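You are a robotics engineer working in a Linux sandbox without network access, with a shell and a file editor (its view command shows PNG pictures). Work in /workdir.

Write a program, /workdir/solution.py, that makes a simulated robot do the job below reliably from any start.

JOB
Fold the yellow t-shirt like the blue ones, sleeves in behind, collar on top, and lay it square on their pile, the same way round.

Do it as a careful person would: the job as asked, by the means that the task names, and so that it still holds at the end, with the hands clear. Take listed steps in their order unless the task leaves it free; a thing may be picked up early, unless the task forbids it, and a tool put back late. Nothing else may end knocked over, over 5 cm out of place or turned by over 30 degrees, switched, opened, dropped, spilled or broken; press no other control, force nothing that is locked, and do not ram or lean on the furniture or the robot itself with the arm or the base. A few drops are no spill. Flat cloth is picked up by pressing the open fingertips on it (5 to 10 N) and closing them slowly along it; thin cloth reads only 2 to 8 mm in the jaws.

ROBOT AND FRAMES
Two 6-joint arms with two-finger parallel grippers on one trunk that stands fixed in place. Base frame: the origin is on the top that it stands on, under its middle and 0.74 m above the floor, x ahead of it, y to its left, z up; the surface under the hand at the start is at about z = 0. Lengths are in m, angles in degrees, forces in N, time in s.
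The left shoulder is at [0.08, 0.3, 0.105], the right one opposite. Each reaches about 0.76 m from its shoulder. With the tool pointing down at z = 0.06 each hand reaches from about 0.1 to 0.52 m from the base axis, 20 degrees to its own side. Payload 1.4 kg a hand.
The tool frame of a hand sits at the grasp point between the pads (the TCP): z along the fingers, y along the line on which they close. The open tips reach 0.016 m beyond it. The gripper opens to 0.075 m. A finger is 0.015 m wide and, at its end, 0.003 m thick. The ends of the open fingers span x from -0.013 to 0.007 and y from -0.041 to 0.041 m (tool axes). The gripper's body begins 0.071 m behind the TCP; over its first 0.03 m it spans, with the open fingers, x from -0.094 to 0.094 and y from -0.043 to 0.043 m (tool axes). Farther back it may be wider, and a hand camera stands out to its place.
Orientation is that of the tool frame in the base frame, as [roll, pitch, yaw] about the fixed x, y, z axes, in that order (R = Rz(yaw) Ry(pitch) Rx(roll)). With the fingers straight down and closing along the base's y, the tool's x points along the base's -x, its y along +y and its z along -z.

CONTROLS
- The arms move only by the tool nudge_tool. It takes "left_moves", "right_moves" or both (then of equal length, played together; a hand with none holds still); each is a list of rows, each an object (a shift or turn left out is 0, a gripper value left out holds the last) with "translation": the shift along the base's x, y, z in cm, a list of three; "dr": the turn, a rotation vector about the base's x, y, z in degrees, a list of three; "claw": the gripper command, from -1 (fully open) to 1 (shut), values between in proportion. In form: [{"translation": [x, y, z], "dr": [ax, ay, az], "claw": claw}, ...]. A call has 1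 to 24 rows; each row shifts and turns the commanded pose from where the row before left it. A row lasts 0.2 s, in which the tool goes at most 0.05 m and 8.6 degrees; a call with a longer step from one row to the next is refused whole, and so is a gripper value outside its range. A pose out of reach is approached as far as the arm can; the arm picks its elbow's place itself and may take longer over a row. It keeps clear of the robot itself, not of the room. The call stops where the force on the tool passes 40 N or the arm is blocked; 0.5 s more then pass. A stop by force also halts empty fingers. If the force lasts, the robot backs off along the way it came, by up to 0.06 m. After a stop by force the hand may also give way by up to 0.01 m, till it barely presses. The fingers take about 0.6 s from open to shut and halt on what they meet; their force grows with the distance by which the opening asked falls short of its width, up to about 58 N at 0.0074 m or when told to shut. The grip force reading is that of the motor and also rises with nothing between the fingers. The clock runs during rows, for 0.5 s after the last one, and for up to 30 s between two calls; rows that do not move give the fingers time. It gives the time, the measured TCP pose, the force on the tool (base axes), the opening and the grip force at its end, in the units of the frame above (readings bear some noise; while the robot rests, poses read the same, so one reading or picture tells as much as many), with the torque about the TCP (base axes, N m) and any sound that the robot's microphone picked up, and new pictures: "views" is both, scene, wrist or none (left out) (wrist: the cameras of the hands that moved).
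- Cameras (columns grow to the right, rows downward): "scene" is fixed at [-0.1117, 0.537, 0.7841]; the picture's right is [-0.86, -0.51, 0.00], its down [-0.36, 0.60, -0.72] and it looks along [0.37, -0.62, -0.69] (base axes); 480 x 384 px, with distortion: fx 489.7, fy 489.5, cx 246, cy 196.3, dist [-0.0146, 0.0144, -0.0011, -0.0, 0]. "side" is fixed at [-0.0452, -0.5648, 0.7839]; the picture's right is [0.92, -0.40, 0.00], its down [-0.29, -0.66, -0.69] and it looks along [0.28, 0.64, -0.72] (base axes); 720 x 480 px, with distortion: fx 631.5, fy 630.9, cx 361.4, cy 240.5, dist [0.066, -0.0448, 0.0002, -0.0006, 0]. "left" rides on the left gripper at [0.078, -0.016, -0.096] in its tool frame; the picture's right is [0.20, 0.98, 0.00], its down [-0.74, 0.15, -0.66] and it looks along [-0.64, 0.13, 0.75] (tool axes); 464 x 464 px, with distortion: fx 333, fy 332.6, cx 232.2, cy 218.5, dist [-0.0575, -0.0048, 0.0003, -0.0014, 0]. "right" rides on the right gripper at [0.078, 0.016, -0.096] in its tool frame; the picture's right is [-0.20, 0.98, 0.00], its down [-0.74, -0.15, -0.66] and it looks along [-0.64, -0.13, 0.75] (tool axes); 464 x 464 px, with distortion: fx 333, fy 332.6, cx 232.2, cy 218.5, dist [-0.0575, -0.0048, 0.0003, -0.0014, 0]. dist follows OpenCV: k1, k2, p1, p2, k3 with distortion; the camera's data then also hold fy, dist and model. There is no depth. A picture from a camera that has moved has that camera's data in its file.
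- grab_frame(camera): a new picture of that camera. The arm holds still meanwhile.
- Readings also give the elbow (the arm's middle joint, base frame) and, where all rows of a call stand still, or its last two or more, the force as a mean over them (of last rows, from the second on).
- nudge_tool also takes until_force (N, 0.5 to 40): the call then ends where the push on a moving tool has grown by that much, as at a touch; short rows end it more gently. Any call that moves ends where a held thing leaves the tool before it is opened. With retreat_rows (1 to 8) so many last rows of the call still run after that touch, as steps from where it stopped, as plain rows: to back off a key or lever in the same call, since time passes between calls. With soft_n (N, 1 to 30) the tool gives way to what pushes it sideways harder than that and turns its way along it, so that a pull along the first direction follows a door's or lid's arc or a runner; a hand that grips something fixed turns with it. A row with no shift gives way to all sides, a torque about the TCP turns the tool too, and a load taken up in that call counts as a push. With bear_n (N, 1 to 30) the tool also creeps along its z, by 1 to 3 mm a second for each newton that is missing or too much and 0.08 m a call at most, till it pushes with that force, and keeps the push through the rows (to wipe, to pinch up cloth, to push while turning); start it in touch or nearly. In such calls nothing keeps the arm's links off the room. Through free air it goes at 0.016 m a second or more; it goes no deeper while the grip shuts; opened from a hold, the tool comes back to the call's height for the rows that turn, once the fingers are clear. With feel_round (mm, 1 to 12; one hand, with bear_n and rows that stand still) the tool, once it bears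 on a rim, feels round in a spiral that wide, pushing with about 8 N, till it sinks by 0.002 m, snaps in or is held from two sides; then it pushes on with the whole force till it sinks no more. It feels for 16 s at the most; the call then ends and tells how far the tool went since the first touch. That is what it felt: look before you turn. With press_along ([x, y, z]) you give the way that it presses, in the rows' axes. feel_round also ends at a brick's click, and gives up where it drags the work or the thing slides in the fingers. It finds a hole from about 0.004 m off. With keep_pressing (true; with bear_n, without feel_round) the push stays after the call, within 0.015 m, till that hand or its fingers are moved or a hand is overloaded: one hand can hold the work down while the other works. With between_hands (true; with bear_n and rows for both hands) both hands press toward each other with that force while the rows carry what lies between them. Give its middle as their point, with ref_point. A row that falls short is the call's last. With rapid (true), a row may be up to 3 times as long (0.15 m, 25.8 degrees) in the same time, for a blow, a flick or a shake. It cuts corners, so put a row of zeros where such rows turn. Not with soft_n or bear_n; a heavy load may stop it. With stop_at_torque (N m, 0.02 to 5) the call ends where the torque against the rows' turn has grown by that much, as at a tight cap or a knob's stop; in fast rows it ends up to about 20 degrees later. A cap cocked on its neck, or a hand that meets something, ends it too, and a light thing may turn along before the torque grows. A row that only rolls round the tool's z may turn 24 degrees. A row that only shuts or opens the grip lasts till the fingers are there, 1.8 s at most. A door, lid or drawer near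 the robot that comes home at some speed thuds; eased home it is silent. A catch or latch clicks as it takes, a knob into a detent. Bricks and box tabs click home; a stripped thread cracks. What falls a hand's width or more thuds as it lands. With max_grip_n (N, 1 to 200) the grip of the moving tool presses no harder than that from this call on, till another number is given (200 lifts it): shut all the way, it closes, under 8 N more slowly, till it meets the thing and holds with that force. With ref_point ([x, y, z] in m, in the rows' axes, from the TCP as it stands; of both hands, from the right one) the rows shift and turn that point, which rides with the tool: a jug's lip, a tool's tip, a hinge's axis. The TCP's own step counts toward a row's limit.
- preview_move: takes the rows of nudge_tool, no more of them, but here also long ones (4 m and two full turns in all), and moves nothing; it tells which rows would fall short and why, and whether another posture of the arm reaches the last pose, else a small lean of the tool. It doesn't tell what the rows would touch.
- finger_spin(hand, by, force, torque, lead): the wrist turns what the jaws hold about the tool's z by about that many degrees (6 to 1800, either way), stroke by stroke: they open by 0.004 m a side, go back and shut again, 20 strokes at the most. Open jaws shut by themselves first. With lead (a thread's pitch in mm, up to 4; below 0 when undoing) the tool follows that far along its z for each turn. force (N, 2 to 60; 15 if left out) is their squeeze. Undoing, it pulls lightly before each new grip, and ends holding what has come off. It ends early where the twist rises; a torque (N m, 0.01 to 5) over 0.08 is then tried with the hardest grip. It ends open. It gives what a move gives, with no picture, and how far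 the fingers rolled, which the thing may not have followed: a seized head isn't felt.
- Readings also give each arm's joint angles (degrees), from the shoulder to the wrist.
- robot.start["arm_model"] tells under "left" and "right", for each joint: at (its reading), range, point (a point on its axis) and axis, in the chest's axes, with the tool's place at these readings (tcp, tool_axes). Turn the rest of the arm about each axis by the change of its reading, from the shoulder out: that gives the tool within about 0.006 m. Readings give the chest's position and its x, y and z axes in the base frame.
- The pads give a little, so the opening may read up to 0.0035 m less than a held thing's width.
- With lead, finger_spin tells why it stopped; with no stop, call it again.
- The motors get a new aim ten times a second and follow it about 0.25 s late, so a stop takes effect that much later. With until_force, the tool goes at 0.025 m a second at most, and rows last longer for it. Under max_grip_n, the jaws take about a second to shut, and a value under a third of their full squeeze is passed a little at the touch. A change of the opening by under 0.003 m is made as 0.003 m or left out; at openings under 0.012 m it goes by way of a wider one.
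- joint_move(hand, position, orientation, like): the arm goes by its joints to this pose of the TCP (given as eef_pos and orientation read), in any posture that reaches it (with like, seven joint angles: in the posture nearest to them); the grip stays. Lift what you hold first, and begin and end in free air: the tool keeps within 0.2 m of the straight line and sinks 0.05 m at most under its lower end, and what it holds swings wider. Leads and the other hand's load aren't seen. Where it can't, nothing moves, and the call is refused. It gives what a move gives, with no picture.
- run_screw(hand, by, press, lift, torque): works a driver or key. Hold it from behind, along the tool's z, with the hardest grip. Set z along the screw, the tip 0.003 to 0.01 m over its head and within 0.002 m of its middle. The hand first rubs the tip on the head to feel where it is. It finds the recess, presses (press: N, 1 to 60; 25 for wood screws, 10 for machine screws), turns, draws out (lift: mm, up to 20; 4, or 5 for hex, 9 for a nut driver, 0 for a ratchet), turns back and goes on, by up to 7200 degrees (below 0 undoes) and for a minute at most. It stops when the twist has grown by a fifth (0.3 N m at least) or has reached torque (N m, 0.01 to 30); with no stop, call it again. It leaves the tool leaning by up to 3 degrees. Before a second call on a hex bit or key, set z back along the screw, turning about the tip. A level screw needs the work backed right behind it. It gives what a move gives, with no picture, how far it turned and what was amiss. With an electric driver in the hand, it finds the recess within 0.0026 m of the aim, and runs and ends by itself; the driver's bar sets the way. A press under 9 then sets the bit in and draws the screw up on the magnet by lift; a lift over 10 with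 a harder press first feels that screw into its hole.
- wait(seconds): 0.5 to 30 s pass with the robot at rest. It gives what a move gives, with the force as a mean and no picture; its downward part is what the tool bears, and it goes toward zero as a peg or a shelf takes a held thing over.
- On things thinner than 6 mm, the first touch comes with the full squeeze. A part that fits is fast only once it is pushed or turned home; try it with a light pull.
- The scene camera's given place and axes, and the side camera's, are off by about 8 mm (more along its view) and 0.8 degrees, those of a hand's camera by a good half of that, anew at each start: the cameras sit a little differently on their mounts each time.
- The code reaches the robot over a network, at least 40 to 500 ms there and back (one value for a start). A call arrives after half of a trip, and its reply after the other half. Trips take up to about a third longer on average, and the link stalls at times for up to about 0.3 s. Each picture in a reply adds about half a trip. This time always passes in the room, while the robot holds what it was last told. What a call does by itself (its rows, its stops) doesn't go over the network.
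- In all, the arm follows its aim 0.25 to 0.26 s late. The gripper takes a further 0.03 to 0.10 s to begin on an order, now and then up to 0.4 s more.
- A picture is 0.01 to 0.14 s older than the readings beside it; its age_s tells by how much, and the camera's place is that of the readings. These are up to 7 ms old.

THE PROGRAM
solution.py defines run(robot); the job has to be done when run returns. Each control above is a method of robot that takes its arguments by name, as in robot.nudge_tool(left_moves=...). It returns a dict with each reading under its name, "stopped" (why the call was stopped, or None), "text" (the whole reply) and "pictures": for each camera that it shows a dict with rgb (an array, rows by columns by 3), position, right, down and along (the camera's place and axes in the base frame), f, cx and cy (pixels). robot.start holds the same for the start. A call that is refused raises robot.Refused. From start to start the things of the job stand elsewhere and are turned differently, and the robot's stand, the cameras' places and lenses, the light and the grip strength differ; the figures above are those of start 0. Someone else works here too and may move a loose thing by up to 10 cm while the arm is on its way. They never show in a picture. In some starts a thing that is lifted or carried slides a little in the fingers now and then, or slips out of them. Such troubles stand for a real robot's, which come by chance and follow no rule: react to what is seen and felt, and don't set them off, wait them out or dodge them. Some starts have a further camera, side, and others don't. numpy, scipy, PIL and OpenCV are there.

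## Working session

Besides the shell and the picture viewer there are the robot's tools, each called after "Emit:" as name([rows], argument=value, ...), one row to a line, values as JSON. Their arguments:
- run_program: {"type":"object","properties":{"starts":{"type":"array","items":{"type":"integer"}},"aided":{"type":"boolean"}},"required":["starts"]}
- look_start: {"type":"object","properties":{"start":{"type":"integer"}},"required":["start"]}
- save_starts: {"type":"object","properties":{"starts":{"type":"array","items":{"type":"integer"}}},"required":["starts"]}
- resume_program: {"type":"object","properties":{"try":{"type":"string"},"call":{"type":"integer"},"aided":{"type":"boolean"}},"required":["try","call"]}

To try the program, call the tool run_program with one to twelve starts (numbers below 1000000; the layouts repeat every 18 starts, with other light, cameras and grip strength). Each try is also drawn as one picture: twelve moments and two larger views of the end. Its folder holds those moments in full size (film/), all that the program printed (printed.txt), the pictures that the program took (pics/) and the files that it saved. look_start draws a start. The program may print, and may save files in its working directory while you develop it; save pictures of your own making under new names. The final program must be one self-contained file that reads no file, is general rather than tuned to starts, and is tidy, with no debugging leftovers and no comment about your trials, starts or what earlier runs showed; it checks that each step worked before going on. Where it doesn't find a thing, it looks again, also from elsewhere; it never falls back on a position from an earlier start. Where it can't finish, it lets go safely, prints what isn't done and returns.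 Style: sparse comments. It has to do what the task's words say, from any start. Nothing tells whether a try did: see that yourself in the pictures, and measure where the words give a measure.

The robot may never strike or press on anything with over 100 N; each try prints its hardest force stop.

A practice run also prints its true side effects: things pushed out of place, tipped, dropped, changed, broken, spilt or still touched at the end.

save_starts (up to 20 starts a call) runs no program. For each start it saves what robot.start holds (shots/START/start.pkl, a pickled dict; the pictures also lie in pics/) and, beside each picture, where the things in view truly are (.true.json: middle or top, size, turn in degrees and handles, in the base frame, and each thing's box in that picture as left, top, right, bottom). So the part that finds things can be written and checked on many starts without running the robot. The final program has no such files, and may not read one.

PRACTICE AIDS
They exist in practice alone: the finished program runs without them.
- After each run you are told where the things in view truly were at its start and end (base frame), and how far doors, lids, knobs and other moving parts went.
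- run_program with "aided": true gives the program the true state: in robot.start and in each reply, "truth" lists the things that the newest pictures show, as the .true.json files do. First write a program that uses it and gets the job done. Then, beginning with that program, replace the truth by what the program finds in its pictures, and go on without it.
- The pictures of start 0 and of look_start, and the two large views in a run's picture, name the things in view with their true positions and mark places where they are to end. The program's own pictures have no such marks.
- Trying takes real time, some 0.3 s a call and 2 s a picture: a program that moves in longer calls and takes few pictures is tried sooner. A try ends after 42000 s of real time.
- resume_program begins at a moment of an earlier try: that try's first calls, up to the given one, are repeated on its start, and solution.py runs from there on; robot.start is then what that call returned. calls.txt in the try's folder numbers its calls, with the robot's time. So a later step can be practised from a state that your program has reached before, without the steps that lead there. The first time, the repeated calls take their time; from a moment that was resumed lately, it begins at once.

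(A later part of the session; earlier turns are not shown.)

```bash
cd /workdir; cat src/d_rig.py src/f_room.py
```

```text
# The robot. Postures are kept as true joint angles; the calibrated errors are taken off when commanding.

OPEN, READY, SHUT = -1., -.2, 1.
BITE = .025
# Ways of letting go: the fingers' lean, their opening, and how far they then move out and up.
SWEEP, SHORT_SWEEP, WITHDRAW = (0, READY, .04, .002), (0, .1, .035, .004), (.55, .25, .035, .02)


class Grasp:
    """A pinch at the cloth's edge, with one finger outside it and one on it. Given a level, it presses no deeper."""

    def __init__(self, edge, inward, level=None, creep=.005):
        self.edge, self.inward, self.level = edge, inward, level
        self.opened, self.pinched, self.held = (edge + t * inward for t in (.009, .009 + creep, BITE))


def rows_between(Q):
    """Shifts and turns of both hands from each posture to the next."""
    poses = [forward(h, Q[:, 6 * i:6 * i + 6]) for i, h in enumerate(HANDS)]
    return (np.array([np.diff(p, axis=0) for p, _, _ in poses]),
            np.array([Rot.from_matrix(R[1:] @ R[:-1].transpose(0, 2, 1)).as_rotvec(degrees=True) for _, R, _ in poses]))


def moves(Q, claws):
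    return {h + '_moves': [dict(translation=(100 * d).tolist(), dr=w.tolist(), claw=float(np.clip(c, -1, 1)))
                           for d, w, c in zip(*rows)] for h, *rows in zip(HANDS, *rows_between(Q), np.transpose(claws))}


class Rig:
    def __init__(self, robot):
        self.robot, self.reply = robot, robot.start
        self.errors = {h: np.zeros(15) for h in HANDS}
        self.claws = np.full(2, OPEN)
        self.pile, self.marks, self.adrift, self.margin = None, None, False, MARGIN
        self.sync()
        self.lookouts = [self.overhead_postures(h) for h in HANDS]

    def offsets(self):
        return np.concatenate([JOINT_DOUBT * self.errors[h][:6] for h in HANDS])

    def readings(self):
        return np.concatenate([np.delete(self.reply[h + '_joint angles'], 2) for h in HANDS])

    def sync(self):
        self.commanded = self.readings()

    def posture(self):
        return self.commanded + self.offsets()

    def shift(self, h):
        return .004 * self.errors[h][6:9]

    def ground(self, p, spread=0.):
        """Height of what lies within `spread` of the places p, with a soft edge."""
        if self.pile is None:
            return 0 * p[..., 0]
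        return Pile.HEIGHT * np.clip((spread - self.pile.outside(p)) / (.003 + .6 * spread) + .5, 0, 1)

    def skim(self, p):
        """The place p, raised where open fingers would brush the pile."""
        return at(p, max(p[2], (Pile.HEIGHT + .018) * np.clip((.06 - self.pile.outside(p)) / .012, 0, 1)))

    def hazard(self, edge, inward):
        """From 0 to 1 as the fingers of a pinch come near the pile's side or near other things."""
        room = np.array([self.pile.outside(edge + t * inward) for t in (-.014, .01, .031)])
        astride = np.minimum(hinge(.036 - room.min(0)), hinge(room.max(0) + .028)) / .012
        return np.maximum(astride.clip(0, 1), lookup(self.clutter, edge))

    def play(self, steps, views='none'):
        """Runs steps of (posture, claws, metres a row, least rows). False if the robot stopped on the way."""
        Q, claws = [self.commanded], [self.claws]
        for goal, grip, pace, count in steps:
            while True:
                part = np.linspace(Q[-1], goal - self.offsets(), count + 1)
                shifts, turns = rows_between(part)
                if dist(shifts, 0).max() <= pace and dist(turns, 0).max() <= 8.5:
                    break
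                count += 1
            Q += list(part[1:])
            claws += list(np.linspace(claws[-1], claws[-1] if grip is None else grip, count + 1)[1:])
        for first in range(0, len(Q) - 1, 24):
            last = min(first + 24, len(Q) - 1)
            self.reply = self.robot.nudge_tool(views=views if last == len(Q) - 1 else 'none',
                                               **moves(np.array(Q[first:last + 1]), claws[first + 1:last + 1]))
            self.commanded, self.claws = Q[last], claws[last]
            short = 'out of reach' in self.reply['text']
            if short or self.reply['stopped']:
                self.margin = min(self.margin + .003 * short, .021)
                self.sync()
                self.adrift = True
                return False
        return True

    def route(self, goal, claws=None):
        return [(q, claws, .049, 1) for q in transit(self, self.posture(), goal)]

    def pose_for_pictures(self, goal):
        return self.play(self.route(goal, [OPEN, OPEN]) + [(goal, None, .01, 2)], views='wrist')

    def let_go(self):
        """Opens both hands and lifts them clear."""
        self.play([(self.posture(), [OPEN, OPEN], .02, 1)])
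        for _ in range(2):
            q = self.posture()
            keys = {h: np.array([key(at(p, max(p[2], .12)))]) for h, p in zip(HANDS, tips(q))}
            if self.play([(refine(self, q[None], keys, (q, None), wider=.008)[0][0], None, .025, 1)]):
                break

    def reset(self):
        """After a stop the commanded pose is in doubt, so it is set anew."""
        for i, h in enumerate(HANDS):
            q = self.commanded[6 * i:6 * i + 6]
            p, R, _ = forward(h, q)
            try:
                self.reply = self.robot.joint_move(hand=h, position=p.tolist(), like=np.insert(q, 2, 0).tolist(),
                                                   orientation=Rot.from_matrix(R).as_euler('xyz', True).tolist())
            except self.robot.Refused:
                continue
        self.adrift = False

    def stops(self, h, grasp, path, release):
        """Place, jaw direction, kind of key and lean of one hand, from above its pinch to above its release."""
        z = press = grasp.level
        if z is None:
            z = self.ground(grasp.held)
            press = z - np.clip(.05 * dist(grasp.edge, foot(h)[:2]), .01, .02)
        a, b, (lean, _, out, up) = grasp.opened, grasp.pinched, release
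        *way, (last, inward) = [(self.skim(p), jaws) for p, jaws in path]
        away = self.skim(last - at(out * inward, -up))
        pinch = [(at(a, z + .09), LOOSE), (at(a, z + .028), PINCH), (at(a, press + .004), PINCH), (at(b, press), PINCH),
                 (at(b, z + .022), LOOSE)]
        parting = [(last, RELEASE), (last - at(.004 * inward), RELEASE), (away, LOOSE), (away + .09 * UP, LOOSE)]
        stops = ([(p, grasp.inward, kind) for p, kind in pinch] + [(*stop, LOOSE) for stop in way]
                 + [(p, inward, kind) for p, kind in parting])
        return [(*stop, at(lean * inward) * (i > len(stops) - 6)) for i, stop in enumerate(stops)]

    def plan(self, grasps, path, release):
        """Postures for pinching the cloth, taking it along the path and letting go. None if the arms can't."""
        if any(g.level is None and self.hazard(g.edge, g.inward) >= 1 for g in grasps.values()):
            return None
        stops = {h: self.stops(h, g, [stop[h] for stop in path], release) for h, g in grasps.items()}
        places = np.array([[stop[0] - self.shift(h) for stop in stops[h]] for h in stops])
        close = len(grasps) == 2 and dist(*places[:, 3]) < .18
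        towards, weights = close * unit(places[::-1] - places), SIDE_BY_SIDE if close else APART
        places[:, 5:] -= .004 * towards[:, 5:]
        keys = {h: [key(p, jaws, weights[kind], lean + .3 * d - UP)
                    for (_, jaws, kind, lean), p, d in zip(stops[h], places[i], towards[i])] for i, h in enumerate(stops)}
        Q, keys, cost = solve(self, keys, np.arange(5, 4 + len(path)), close)
        keys = np.array([keys[h] for h in grasps])
        p, R = map(np.array, zip(*(forward(h, q)[:2] for h, q in zip(HANDS, np.split(Q, 2, 1)) if h in grasps)))
        got, wanted = aimed(p, R, keys), keys[..., :3]
        miss, strain = dist(got, wanted).max(0), abs(dist(got[0], got[-1]) - dist(wanted[0], wanted[-1]))[5:-2]
        faults = (miss[[2, 3, -4]].max() / .007, miss.max() / .04, strain.max() / (.012 if close else .025),
                  abs(R[:, 3, 2, 1]).max() / .13, leaning(R[:, 3]).max() / .63, abs(np.diff(Q, axis=0)).max() / 60,
                  1.1 - 100 * clearance(self, between(Q)))
        log('plan', {h: (g.edge, np.degrees(angle(g.inward)).round().item()) for h, g in grasps.items()}, 'cost %.0f' % cost, 'faults', np.round(faults, 2), 'at', miss.argmax(), 'OK' if max(faults) < 1 else 'NO')
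        return Q if max(faults) < 1 else None

    def handle(self, hands, Q, release, pace, turn_back):
        """Carries out a plan. Gives the hands that kept their hold to the end, or None if a pinch caught nothing."""
        ready, shut, opened = ([c if h in hands else OPEN for h in HANDS] for c in (READY, SHUT, release[1]))
        pinched = (self.play(self.route(Q[0], ready) + [(Q[1], None, .04, 1)])
                   and self.play([(Q[2], None, .015, 1), (Q[3], shut, .01, 5), (Q[3] + .05 * (Q[4] - Q[3]), None, .01, 2),
                                  (Q[4], None, .02, 1)]))
        if not pinched or self.holding(hands) != hands:
            log('MISSED')
            self.let_go()
            return None
        way = [(q, None, pace, 1) for q in Q[5:-4]] + [(Q[-4], None, .02, 2)]
        parting = [(Q[-3], opened, .01, 3), (Q[-2], None, .014, 1), (Q[-1], None, .04, 1)]
        if self.play(way):
            self.margin = MARGIN
            if not self.play(parting):
                self.let_go()
            return hands
        log('LOST')
        kept = self.holding(hands)
        done = dist(tips(Q[5:-3]), tips(self.posture())).sum(-1).argmin()
        self.claws = np.where([h in kept for h in HANDS], SHUT, OPEN)
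        back = [(q, None, pace, 1) for q in Q[done + 4:3:-1]]
        if not self.play(back if turn_back else way[done + 1:] + parting) or turn_back:
            self.let_go()
        return kept if kept != hands else ()

    def slide(self, start, end, turn, level):
        """Sets the open fingertips of one hand on the cloth and moves it along with them."""
        h = min(HANDS, key=lambda h: reach_cost(h, start) + dist(start, foot(h)[:2]))
        jaws = rotated(across(unit(start - foot(h)[:2])), -turn / 2)
        stops = ((0, .09, LOOSE), (0, .03, PINCH), (0, 0, PINCH), (1, 0, PINCH), (1, .03, PINCH), (1, .09, LOOSE))
        keys = [key(at(start + t * (end - start), level + z) - self.shift(h), rotated(jaws, t * turn), APART[kind])
                for t, z, kind in stops]
        Q = solve(self, {h: keys})[0]
        if not (self.play(self.route(Q[0], [OPEN, OPEN]) + [(Q[1], None, .04, 1), (Q[2], None, .008, 1)])
                and self.play([(Q[3], None, .006, 4)]) and self.play([(Q[4], None, .015, 1), (Q[5], None, .04, 1)])):
            self.let_go()

    def holding(self, hands):
        return tuple(h for h in hands if .0008 < self.reply[h + '_opening'] < .02)

    def view(self, name):
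        if name not in self.reply['pictures']:
            self.reply = self.robot.grab_frame(camera=name)
        view = View(name, self.reply)
        view.eye, view.axes = view.corrected(np.zeros(6), self.errors[name])
        if self.marks:
            register(view, self.marks, self.errors[name])
        return view

    def overhead_postures(self, h):
        """Postures in which the hand's camera looks down from high up, with that camera's place and axes."""
        Q = np.array([(a, b, c, 80, d, e) for a, (b, c), d, e in product(
            range(-50, 61, 10), ((-38, 86), (-26, 82), (-12, 76), (3, 66), (17, 50)), range(42, 139, 8),
            (-108, -75, 75, 108))])
        view = View(h, self.robot.start)
        p0, R0, _ = forward(h, view.joints)
        p, R, joints = forward(h, Q)
        eyes, axes = p + R @ ((view.eye - p0) @ R0), view.axes @ R0 @ R.transpose(0, 2, 1)
        parts = balls(h, p, R, joints)
        good = (eyes[:, 2] > .42) & (axes[:, 2, 2] < -.8) & (gaps_to_body(parts).min(-1) > .03)
        return Q[good], eyes[good], axes[good], parts[good], view

    def best_lookout(self, points, earlier):
        """The pair of overhead postures that adds most to what has been seen of the points."""
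        ranked, now = [], self.posture().reshape(2, 6)
        counts = sum(lookup(v.overhead()[1], points) for v in earlier) + np.zeros(len(points))
        for (Q, eyes, axes, parts, view), q in zip(self.lookouts, now):
            d = at(points) - eyes[:, None]
            X = d @ axes.transpose(0, 2, 1)
            uv = (X[..., :2] / X[..., 2:].clip(.05) * view.lens[0] + view.lens[2:]).astype(int).clip(0, 463)
            free = np.pad(cv2.erode(view.open, np.ones((21, 21), np.uint8))[10:-10, 10:-10], 10)
            shown = free[uv[..., 1], uv[..., 0]] * (-unit(d)[..., 2])
            effort = abs(Q - q).max(-1) / 5000 + sum(hinge(.1 - dist(eyes, v.eye)) for v in earlier)
            top = np.argsort(effort - (shown / (1 + counts)).mean(-1))[:90]
            ranked.append((Q[top], shown[top], parts[top], effort[top]))
        (Qa, a, parts_a, effort_a), (Qb, b, parts_b, effort_b) = ranked
        worth = (1 - np.exp(-1.5 * (counts + a[:, None] + b))).mean(-1) - effort_a[:, None] - effort_b
        worth -= gaps_between(parts_a[:, None], parts_b).min(-1) < .05
        i, j = np.unravel_index(worth.argmax(), worth.shape)
        return np.r_[Qa[i], Qb[j]]

    def look(self, region, earlier=()):
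        """Two pictures from above that show as much as they can of the region."""
        stride = max(1, int(np.sqrt(region.sum() / 500)))
        points = GRID[::stride, ::stride][region[::stride, ::stride]]
        for _ in range(3):
            if self.pose_for_pictures(self.best_lookout(points, earlier)):
                break
        views = [self.view(h) for h in HANDS]
        if self.adrift:
            self.reset()
        return views

    def survey(self):
        """Calibrates the arms and cameras, and finds the table and the pile."""
        views = [View(name, self.robot.start) for name in self.robot.start['pictures']]
        region = (dist(GRID, (.25, 0)) < .45) & (GRID[..., 0] > .06) & (GRID[..., 0] < .62)
        above = self.look(region)
        above += self.look(region, above)
        for y, jaws in ((.17, (1, .3)), (.2, (-.7, 1))):
            keys = {h: [key((.27, y * s, .2), (jaws[0], jaws[1] * s), lean=(0, .35 * s, -1))] for h, s in SIDE.items()}
            self.pose_for_pictures(solve(self, keys)[0][0])
            views += [self.view(h) for h in HANDS]
        self.errors = calibrate(views + above)
        self.marks = [np.concatenate(part) for part in zip(*map(landmarks, above))]
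        self.table = table_top(views + above)
        self.clutter = morph(clutter(views + above), cv2.MORPH_DILATE, .03)
        for tries in range(4):
            pile = Pile(above, self.table)
            log('PILE score %.2f shown %.2f' % (pile.score, pile.shown), pile.middle, pile.way)
            if pile.score > .38 - .05 * tries and pile.shown > .95 - .08 * tries:
                self.pile = pile
                return above
            above += self.look(morph(pile.mask, cv2.MORPH_DILATE, .12) if pile.mask.any() else self.table, above)
        raise Unfinished('the pile of blue t-shirts was not found')


# Choosing where on the table to work.

FOLD, STRIP, COLLAR_HALF = .087, .37, .2
PACKET = np.array([.172, .189])


def lay_frames():
    """Every way to lay a held edge down: its middle, its direction from right to left, and the way the cloth trails."""
    x, y, a, s = (g.ravel() for g in np.meshgrid(np.arange(.06, .6, .02), np.arange(-.44, .45, .02),
                                                 np.radians(np.arange(-30, 211, 10)), (1, -1)))
    return Frame(np.c_[x, y], heading(a), s[:, None] * across(heading(a)))


def best_frames(frames, cost, within):
    """The cheapest frames, each clearly apart from those before it."""
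    limit, cost = cost.min() + within, cost.copy()
    for _ in range(5):
        i = cost.argmin()
        if cost[i] < limit:
            yield i
        cost[dist(frames.origin, frames.origin[i]) + .25 * dist(frames.v, frames.v[i]) < .08] = np.inf


def lattice(width, first, last):
    return list(product(np.linspace(-.5, .5, 5) * width, np.linspace(first, last, 7)))


def swing(start, end):
    """How far the line from the right hand to the left one turns without the arms crossing."""
    return wrap(angle(end) - np.pi / 2) - wrap(angle(start) - np.pi / 2)


def laying_turns(grasps, frame):
    """How far the hands swing round each other in a lay, and for each the jaws' last direction and their turn."""
    two = len(grasps) == 2
    turn = swing(grasps['left'].held - grasps['right'].held, frame.u) if two else 0
    jaws = {h: unit(frame.direction((-.7 * SIDE[h] * two, 1))) for h in grasps}
    return turn, jaws, {h: turn + wrap(angle(jaws[h]) - angle(g.inward) - turn, np.pi) for h, g in grasps.items()}


def laying_cost(frames, grasps, span, length):
    turn, jaws, twists = laying_turns(grasps, frames)
    ends = {h: frames((SIDE[h] * span / 2, 0)) for h in grasps}
    starts = {h: p + (length + .02) * frames.v for h, p in ends.items()}
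    cost = sum(holding_cost(tuple(grasps), [ends[h] - t * jaws[h] for h in grasps], jaws.values()) for t in (0, .04)) / 2
    for h, g in grasps.items():
        r = dist(starts[h], foot(h)[:2])
        cost += (hinge(r - .58) / .03) ** 2 + (hinge(.24 - r) / .03) ** 2 + (hinge(.07 - starts[h][:, 0]) / .03) ** 2
        cost += .3 * wrist_turn(h, g.held, g.inward, ends[h], twists[h])
    return cost + (crossing_cost(*starts.values()) + .3 * turn ** 2 if len(grasps) == 2 else 0)


class Halving:
    """Folding a strip in half from its hem or its collar, after drawing it some way along the table."""
    WAYS = list(product((True, False), (0, .05, .1, .15, .2)))

    def __init__(self, strip, length, from_hem, drag):
        self.from_hem, self.drag = from_hem, drag
        self.end = strip if from_hem else upright(strip((0, length)), -strip.v)
        self.line = length - COLLAR_HALF if from_hem else COLLAR_HALF
        self.packet = upright(self.end((0, self.line + .013 - drag)), self.end.v)


class Room:
    """How well each place suits the folding, given the table, what lies on it and the arms' reach."""

    def __init__(self, rig):
        self.pile = rig.pile
        self.unfit = blur(600 * hinge(.01 - depth_in(rig.table)) + 25 * rig.ground(GRID, .015) / Pile.HEIGHT
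                          + 40 * (TO_STAND < 0) + 150 * rig.clutter, 4)
        landing = {s: solve(rig, {h: [key(at(self.pile.frame((-s * SIDE[h] * PAIR / 2, v)), z), self.pile.way, SIDE_BY_SIDE[kind])
                                 for v, z, kind in ((.13, .25, LOOSE), (0, .14, LOOSE), (-.085, .06, RELEASE))]
                             for h in HANDS}, close=True)[2] for s in (1, -1)}
        self.landing = {s: min(.5 * (cost - min(landing.values())), 80) for s, cost in landing.items()}
        log('LANDING', landing)
        x, y, a = np.meshgrid(np.arange(.14, .58, .015), np.arange(-.39, .4, .015), np.arange(24) * np.pi / 12, indexing='ij')
        sites = upright(np.stack([x, y], -1) - CENTRE[1] * heading(a), heading(a))
        cost = self.folding_cost(sites)
        cost = ndimage.gaussian_filter(cost.clip(0, cost.min() + 120), (.8, .8, .45), mode=('nearest', 'nearest', 'wrap'))
        self.sites, self.costs = (part[cost < cost.min() + 70] for part in (sites, cost))

    def floor(self, frame, points):
        return np.mean([lookup(self.unfit, frame(p)) for p in points], 0)

    def crowding(self, p, room):
        return np.clip((room - self.pile.outside(p)) / .001, 0, 40)

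    def folding_cost(self, shirt):
        """How hard it is to fold a t-shirt that lies in this frame and to bring it to the pile."""
        cost = 2 * self.floor(shirt, lattice(.2, -.03, .4)) + self.floor(shirt, along(OUTLINE, .08))
        for s in (1, -1):
            ends = [POINTS[name, s][0] - (s * .012, 0) for name in ('hem', 'cuff')]
            places, folded = [shirt(p) for p in ends], [shirt((2 * s * FOLD - u, v)) for u, v in ends]
            cost = cost + easiest((places, [shirt.u] * 2), (folded, [shirt.u] * 2))
            cost = cost + sum(np.minimum(self.crowding(p, .06), 15 + hinge(self.pile.outside(p) + .035) / .001) for p in places)
        return cost + np.min([np.minimum(*self.halving_costs(Halving(shirt, STRIP, *way))) for way in Halving.WAYS], 0)

    def halving_costs(self, how):
        """Costs with the left hand on the left and on the right, as seen from the end that is held."""
        stations = [(.012, 1), (.02 - how.drag, .3), (2 * how.line - BITE - how.drag, .3)]
        cost = 20 * how.drag + 6 * (not how.from_hem) + 3 * self.floor(how.packet, lattice(.2, 0, .2))
        cost = cost + np.minimum(*self.carrying_costs(how.packet, how.from_hem))
        cost = cost + sum(self.crowding(how.end((u, v)), .045) for u in (-.07, .07)
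                          for v in (0, -how.drag, how.line - how.drag, 2 * how.line - how.drag))
        return [cost + sum(weight * pair_cost(how.end((0, v)), s * how.end.v) for v, weight in stations) for s in (1, -1)]

    def carrying_costs(self, packet, flip):
        costs = []
        for s in (1, -1):
            landing = -s if flip else s
            turn = angle(landing * self.pile.way) - angle(s * packet.v)
            costs.append(pair_cost(packet((0, .012)), s * packet.v) + self.landing[landing] + turn ** 2
                         + (hinge(abs(turn) - 2.4) / .13) ** 2)
        return costs
```

```bash
cd /workdir; cat src/e_shirt.py dev/x6.py dev/devlog.py
```

```text
# The t-shirt. Its own coordinates run across from the middle and up from the hem.

HALF = np.array([(.143, 0), (.143, .215), (.185, .205), (.228, .285), (.125, .348), (.048, .383), (0, .372)])
OUTLINE = symmetric(HALF)
BODY = np.delete(OUTLINE, [2, 3, 9, 10], 0)
CENTRE = np.array([0, .19])
HEM_CORNER, CUFF, PRINT = HALF[0], HALF[3], np.array([0, .232])
POINTS = {(name, s): (HALF[i] * (s, 1), unit(inward) * (s, 1)) for s in (1, -1) for name, i, inward in (
    ('hem', 0, (-1, 1)), ('cuff', 3, (-7, -2)), ('shoulder', 4, (-1, -2)), ('neck', 5, (0, -1)))}
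SHEET = np.array([.33, 0])


def rim(mask):
    contours = cv2.findContours(mask.astype(np.uint8), cv2.RETR_EXTERNAL, cv2.CHAIN_APPROX_NONE)[0]
    return ORIGIN + CELL * max(contours, key=len)[:, 0, ::-1]


def mirrored(p, on, normal):
    return p - 2 * ((p - on) @ normal) * normal


IN_SHIRT, IN_BODY = (depth_in(fill(polygon - CENTRE + SHEET)) for polygon in (OUTLINE, BODY))
STITCHES = np.vstack([along(OUTLINE, .03), OUTLINE]) - CENTRE
BULKS = GRID[::20, ::20][IN_SHIRT[::20, ::20] > 0] - SHEET
SURE = np.where(lookup(IN_BODY, STITCHES + SHEET) > -.015, 1, .5)


def cover(p, normal, offset):
    """How far inside the cloth from the other side of a fold a point of the t-shirt lies."""
    p = p - CENTRE
    return lookup(IN_SHIRT, p - 2 * (p @ normal - offset) * normal + SHEET)


def exposure(p, normal, offset):
    return .02 if abs((p - CENTRE) @ normal - offset) < .03 else -cover(p, normal, offset)


class Shape:
    """What the cameras show of the t-shirt from above, and how each point of its rim could be pinched."""

    def __init__(self, rig, views, height=None):
        maps = [Colours(v, height or rig.ground(GRID) + .005) for v in views]
        self.seen = sum(m.seen for m in maps)
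        votes = sum((m.yellow > .22) & m.seen for m in maps)
        against = sum((m.yellow <= .22) & (m.light > 3.1) & m.seen for m in maps)
        mask = (votes > 0) & (against <= self.seen // 4) & morph(rig.table, cv2.MORPH_DILATE, .1)
        mask = largest(morph(morph(mask, cv2.MORPH_OPEN, .002), cv2.MORPH_CLOSE, .004))
        self.mask = ndimage.binary_fill_holes(mask)
        self.points, self.depth = GRID[self.mask], depth_in(self.mask)
        self.area = len(self.points) * CELL ** 2
        self.hidden = (self.seen == 0) & (self.depth > -.01)
        red = sum((m.red > .5) & (m.light > 2.8) & m.seen for m in maps) > .3 * self.seen
        self.print = GRID[morph(red & (self.depth > .002), cv2.MORPH_OPEN, .002)]
        blue = (sum((m.blue > 0) & m.seen for m in maps) > .3 * self.seen) & (rig.pile.outside(GRID) > .02)
        self.printed = len(self.print) > 25 or morph(blue & (self.depth > .01), cv2.MORPH_OPEN, .002).sum() > 15
        plain = [m.seen & (self.depth > .012) & (m.yellow > .22) for m in maps]
        shading = sum(abs(blur(m.light, 1.5, k) - blur(m.light, 6, k)) * k for m, k in zip(maps, plain))
        self.wrinkles = shading.sum() / (np.sum(plain) + 1)
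        if self.area:
            self.rim, self.middle = rim(self.mask), self.points.mean(0)
            soft = blur(self.mask, 10)
            self.bluntness = lookup(soft, self.rim)
            self.inward = unit(lookup(np.stack(np.gradient(soft), -1), self.rim))
            self.risk, self.deeper = .1 * rig.hazard(self.rim, self.inward), 0.

    def shun(self, places):
        for p in places:
            self.risk += .03 * (dist(self.rim, p) < .025)

    def grasp(self, cost, bias=0.):
        """The pinch at the point of the rim that costs least."""
        i = (cost + self.risk).argmin()
        inward = unit(self.inward[i] + bias)
        return Grasp(self.rim[i] + self.deeper * inward, inward)

    def grasp_tip(self, near, out, within=.04, bias=0.):
        """The pinch near a place at the point that stands out farthest in a direction."""
        return self.grasp(2 * hinge(dist(self.rim, near) - within) - (self.rim - near) @ out, bias)

    def grasp_pair(self, frame, apart, deeper=0.):
        """Two pinches side by side on the edge on which the frame stands, the left one first."""
        u, v = frame.own(self.points).T
        return [Grasp(frame((x, v[abs(u - x) < .008].min(initial=.03) + self.deeper + deeper)), frame.v)
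                for x in np.array([-.5, .5]) * (apart - .5 * self.deeper)]


class Lie:
    """The t-shirt's outline, shrunk by wrinkles and with at most one fold, fitted to a shape."""

    def __init__(self, shape, anchors=()):
        self.shape, rng = shape, np.random.default_rng(0)
        self.edge = shape.rim[np.linspace(0, len(shape.rim) - 1, 56).astype(int)]
        self.anchors = list(anchors) + ([(PRINT, shape.print.mean(0))] if len(shape.print) > 25 else [])
        turns = np.radians(range(0, 360, 12))
        X = np.array([(0, 0, a, b, d, .97, .97) for a, b, d in product(turns, turns, (0, .03, .06, .09, .12, .16))]
                     + [(0, 0, a, 0, .3, s, s) for a in turns for s in (.88, .97)])
        seeds = []
        for x in X[np.argsort(self.misfit(X, .03))[:600]]:
            if all(abs(wrap(x[2] - x[3] - s[2] + s[3])) > .4 or abs(x[4] - s[4]) > .05 for s in seeds):
                seeds.append(x)
        X = np.array(seeds[:24])
        for spread in .88 ** np.arange(28):
            trials = X[:, None] + spread * rng.normal(size=(len(X), 60, 7)) * (.012, .012, .12, .15, .018, .025, .025)
            trials[:, 0] = X
            trials[..., 3:5] *= np.where(trials[..., 4:5] < 0, -1, 1)
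            cost = self.misfit(trials, .015 + .015 * spread)
            X = trials[np.arange(len(X)), cost.argmin(1)][np.argsort(cost.min(1))[:max(4, int(34 * spread))]]
        self.error = self.misfit(X[0], .015)
        self.origin, self.turn, self.normal, self.offset, self.size = (a[0] for a in self.unpack(X[0]))
        self.flap = ((BULKS * self.size) @ self.normal > self.offset).mean()
        self.unfolded = self.flap < .12
        self.offset = .3 if self.unfolded else self.offset
        self.known = self.error < .012 + .1 * hinge(shape.area - .07) and shape.area > .056
        v = heading(self.turn + np.pi / 2)
        self.frame = upright(self.origin - v * CENTRE[1] * self.size[1], v)

    def unpack(self, X):
        X = X[..., None, :]
        normal, offset, turn, size = heading(X[..., 3]), X[..., 4], X[..., 2] - X[..., 3], X[..., 5:]
        beyond = dot(BULKS, normal) - offset
        alone = 1 - .5 * (lookup(IN_SHIRT, BULKS - 2 * beyond[..., None] * normal + SHEET) > 0)
        middle = ((BULKS - 2 * hinge(beyond)[..., None] * normal) * alone[..., None]).sum(-2) / alone.sum(-1)[..., None]
        return self.shape.middle + X[..., :2] - rotated(middle[..., None, :], turn), turn, normal, offset, size

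    def misfit(self, X, scale):
        origin, turn, normal, offset, size = self.unpack(X)

        def laid(p):
            p = p * size
            return origin + rotated(p - 2 * hinge(dot(p, normal) - offset)[..., None] * normal, turn)

        def loss(e):
            return np.log1p((e / scale) ** 2).mean(-1)

        p = rotated(self.edge - origin, -turn)
        room = offset - dot(p, normal)
        both = p / size + SHEET, (p + 2 * room[..., None] * normal) / size + SHEET
        shirt, body = (np.minimum(room, np.maximum(*(lookup(f, q) for q in both))) for f in (IN_SHIRT, IN_BODY))
        total = loss(np.maximum(hinge(-shirt) + .5 * hinge(shirt), body)) + loss(.11 * (size[..., 0, :] - 1))
        total += loss(hinge(-lookup(self.shape.depth, laid(STITCHES))) * SURE)
        if self.anchors:
            own, places = np.moveaxis(self.anchors, 1, 0)
            total += .15 * np.minimum(*(loss(hinge(dist(laid(own * (s, 1) - CENTRE), places) - .03)) for s in (1, -1)))
        return scale * np.sqrt(total)

    def place(self, p):
        p = (p - CENTRE) * self.size
        return self.origin + rotated(p - 2 * hinge(p @ self.normal - self.offset)[..., None] * self.normal, self.turn)

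    def roughness(self):
        """Under 1 if the t-shirt lies flat enough to be folded."""
        corners = np.array([POINTS[name, s][0] for name in ('hem', 'cuff') for s in (1, -1)])
        return max(self.error / .0085, self.flap / .07, self.shape.wrinkles / .038, (.118 - self.shape.area) / .012,
                   (1 - self.size.min()) / .06, -lookup(self.shape.depth, self.place(corners)).min() / .037)

    def face(self):
        """1 if the main part lies front up, -1 if front down, 0 if that can't be told."""
        beyond = (PRINT - CENTRE) @ self.normal - self.offset
        if abs(beyond) < .03 or not self.shape.printed and cover(PRINT, self.normal, self.offset) > -.015:
            return 0
        return (1 if self.shape.printed else -1) * (1 if beyond < 0 else -1)

    def grasp(self, name):
        """A grasp at a named point, the point of the t-shirt that it holds and the doubt of that; None if not free."""
        own, inward = POINTS[name]
        place = self.place(own)
        grasp = self.shape.grasp_tip(place, unit(place - self.place(own + .01 * inward)))
        off, held = dist(grasp.edge, place), own + BITE * inward
        if off > .06 or exposure(own + .015 * inward, self.normal, self.offset) < .01:
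            return None
        slip = rotated(grasp.held - self.place(held), -self.turn)
        if (held - CENTRE) @ self.normal > self.offset:
            slip = mirrored(slip, 0, self.normal)
        slip = slip - inward * min(slip @ inward, 0)
        return grasp, held + (.9 if self.unfolded else .5) * slip, (300 if self.unfolded else 100) * hinge(off - .015)


class Box:
    """The rectangle that folded cloth fills, with a frame on the middle of the edge opposite the collar."""

    def __init__(self, shape, way):
        self.shape = shape
        self.middle, self.way, self.size = fit_box(shape.points, way)
        self.frame = upright(self.middle - self.way * self.size[1] / 2, self.way)
        self.filled = shape.area / self.size.prod()
        self.jut = (abs(upright(self.middle, self.way).own(shape.rim)) - self.size / 2).max()

    def roughness(self, size):
        """Under 1 if the cloth fills a rectangle of about this size with nothing sticking out."""
        return max(*abs(self.size - size) / .024, (1 - self.filled) / .11, self.jut / .015)

    def shows_front(self):
        """Whether the print lies on top, in the middle and below the collar."""
        if len(self.shape.print) < 12:
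            return False
        u, v = self.frame.own(self.shape.print.mean(0))
        return abs(u) < .03 and v < .1


CAP = 165 * 60
VARIANT = dict(carry=(WITHDRAW, SHORT_SWEEP)[START // 18 % 2], half=(WITHDRAW, SHORT_SWEEP)[START // 18 % 2])


def report(job, box, *more):
    pile = job.rig.pile
    log('PACKET', pile.frame.own(box.middle), box.size, 'turn %.0f filled %.2f jut %.3f wrinkles %.0f' % (np.degrees(wrap(angle(box.way) - angle(pile.way))), box.filled, box.jut, 1000 * job.shape.wrinkles),
        'rough %.2f' % box.roughness(PACKET), *more, 'print', len(job.shape.print) and box.frame.own(job.shape.print.mean(0)))


def tug(job, box, goal, turn):
    """One hand pinches the rim and pulls."""
    shape, rho = job.shape, .074
    P, want = shape.rim - box.middle, np.r_[goal - box.middle, turn * rho]
    A = np.stack([np.stack([1 + 0 * P[:, 0], 0 * P[:, 0]], -1), np.stack([0 * P[:, 0], 1 + 0 * P[:, 0]], -1), across(P) / rho], 1)
    F = np.linalg.pinv(A) @ want
    left = dist(np.einsum('nij,nj->ni', A, F), want)
    w = F + (dot(across(P), F) / rho ** 2)[:, None] * across(P)
    cost = left + .01 * hinge(dot(unit(w), shape.inward) + .3) + (P @ box.way > .045) + .002 * np.minimum(*(reach_cost(h, shape.rim, shape.inward) for h in HANDS))
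    i = cost.argmin()
    g = Grasp(shape.rim[i], shape.inward[i], Pile.HEIGHT + .002, .012)
    log('TUG at', box.frame.own(g.edge), 'by', w[i] @ np.c_[box.frame.u, box.frame.v], 'left %.3f' % left[i])
    job.act(((hands, [{h: (at(g.pinched + t * w[i], .06), rotated(g.inward, t * turn)) for h in hands} for t in (.5, 1)]) for hands in assignments([g])), VARIANT['carry'], .012)


def experiments(job):
    if 'f_start' in os.getcwd() and START < 100:
        return
    s = 1 if START % 2 else -1
    levels = (.008, .001)[::s]
    for kind, level, offset, twist in (('rub', levels[0], (0, 0), 0), ('rub', levels[1], (s * .012, .012), .2 * s), ('tug', 0, (0, 0), 0), ('rub', levels[0], (-s * .012, -.012), -.2 * s)):
        box, off = job.inspect()
        pile = job.rig.pile
        if box.roughness(PACKET) > 2 or pile.outside(box.middle) > -.02 or time.time() - T0 > CAP + 2400:
            return
        goal, turn = pile.frame(offset), wrap(angle(pile.way) + twist - angle(box.way))
        log('EXP', kind, level, 'by', (goal - box.middle) @ np.c_[pile.frame.u, pile.frame.v], 'turn %.0f' % np.degrees(turn))
        if kind == 'rub':
            job.rig.slide(box.middle, goal, turn, Pile.HEIGHT + level)
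        else:
            tug(job, box, goal, turn)


def note(job, views, shape):
    job.count = getattr(job, 'count', -1) + 1
    t = true_shirt(job.rig)
    log('NOTE', job.count, 'views', len(views), 'hidden', shape.hidden.sum(), 'cpu %.0f' % time.process_time(), t and (t['lies_open'], t['top_z']))
    dump('step%d' % job.count, job.rig, views, anchors=job.anchors, released=job.released, centre=shape.middle, clutter=np.packbits(job.rig.clutter), all=job.rig.reply.get('truth'),
         grasps=job.grasps and {h: (g.edge, g.inward) for h, g in job.grasps.items()})


def timed(act):
    def call(job, *a, **kw):
        if time.time() - T0 > CAP + 1800 * getattr(job, 'folding', 0):
            raise Unfinished('time')
        return act(job, *a, **kw)
    return call


def timed_slide(slide):
    def call(rig, *a):
        if time.time() - T0 > CAP + 2700:
            raise Unfinished('time')
        return slide(rig, *a)
    return call


Rig.slide = timed_slide(Rig.slide)


def marked(f, value):
    def call(job, *a):
        job.folding = value
        return f(job, *a)
    return call


Job.act, Job.fold_in_half, Job.spread = timed(Job.act), marked(Job.fold_in_half, 1), marked(Job.spread, 0)


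def run(robot):
    job = Job(Spy(robot))
    try:
        job.work()
        print('done', job.moves)
    except Unfinished as why:
        print(why)
    except Exception:
        import traceback
        log(traceback.format_exc())
        print(traceback.format_exc()[-300:])


import os, pickle, time
LOG = open('log.txt', 'w', buffering=1)
START = int(os.getcwd().split('start')[-1].split('_')[0]) if 'start' in os.getcwd() else 0
np.set_printoptions(suppress=True, linewidth=190, precision=3)
T0 = time.time()


def log(*a):
    print(*a, file=LOG)


def true_shirt(rig):
    return next((t for t in rig.reply.get('truth', []) if 'yellow' in t['name']), None)


def dump(name, rig, views, **more):
    vs = [dict(v.__dict__, rgb=cv2.imencode('.png', v.rgb)[1], open=np.packbits(v.open)) for v in views]
    pickle.dump(dict(views=vs, truth=true_shirt(rig), errors=rig.errors, table=np.packbits(rig.table), commanded=rig.commanded,
                     pile=rig.pile and (rig.pile.middle, rig.pile.way), **more), open(name + '.pkl', 'wb'))


class Spy:
    def __init__(s, robot):
        s.robot, s.start, s.Refused = robot, robot.start, robot.Refused

    def __getattr__(s, name):
        def call(**kw):
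            t = time.time()
            if name == 'nudge_tool' and kw.get('views') == 'none' and any(r['claw'] > -.5 for h in HANDS for r in kw.get(h + '_moves', [])[-1:]) and 'f_start' not in os.getcwd():
                kw['views'] = 'both'
            r = getattr(s.robot, name)(**kw)
            if name == 'preview_move' and 'every' not in r['text']:
                log('  PREVIEW', r['text'][:230])
            if name == 'joint_move':
                log('  JOINT MOVE', np.array(kw['position']), r[kw['hand'] + '_eef_pos'], r['clock'])
            if name == 'nudge_tool':
                log('  %4.0f +%3.0fs t=%.1f n=%d' % (t - T0, time.time() - t, r['clock'], len(kw.get('left_moves') or kw.get('right_moves'))),
                    *['%s %s F%s op %.4f %.0f' % (h[0], np.array(r[h + '_eef_pos']), np.round(r[h + '_wrist_force']).astype(int), r[h + '_opening'], r[h + '_grip_force']) for h in HANDS],
                    r['stopped'] or '', *[l[:200] for l in r['text'].split('\n') if 'reach' in l or 'sound' in l])
            return r
        return call
```

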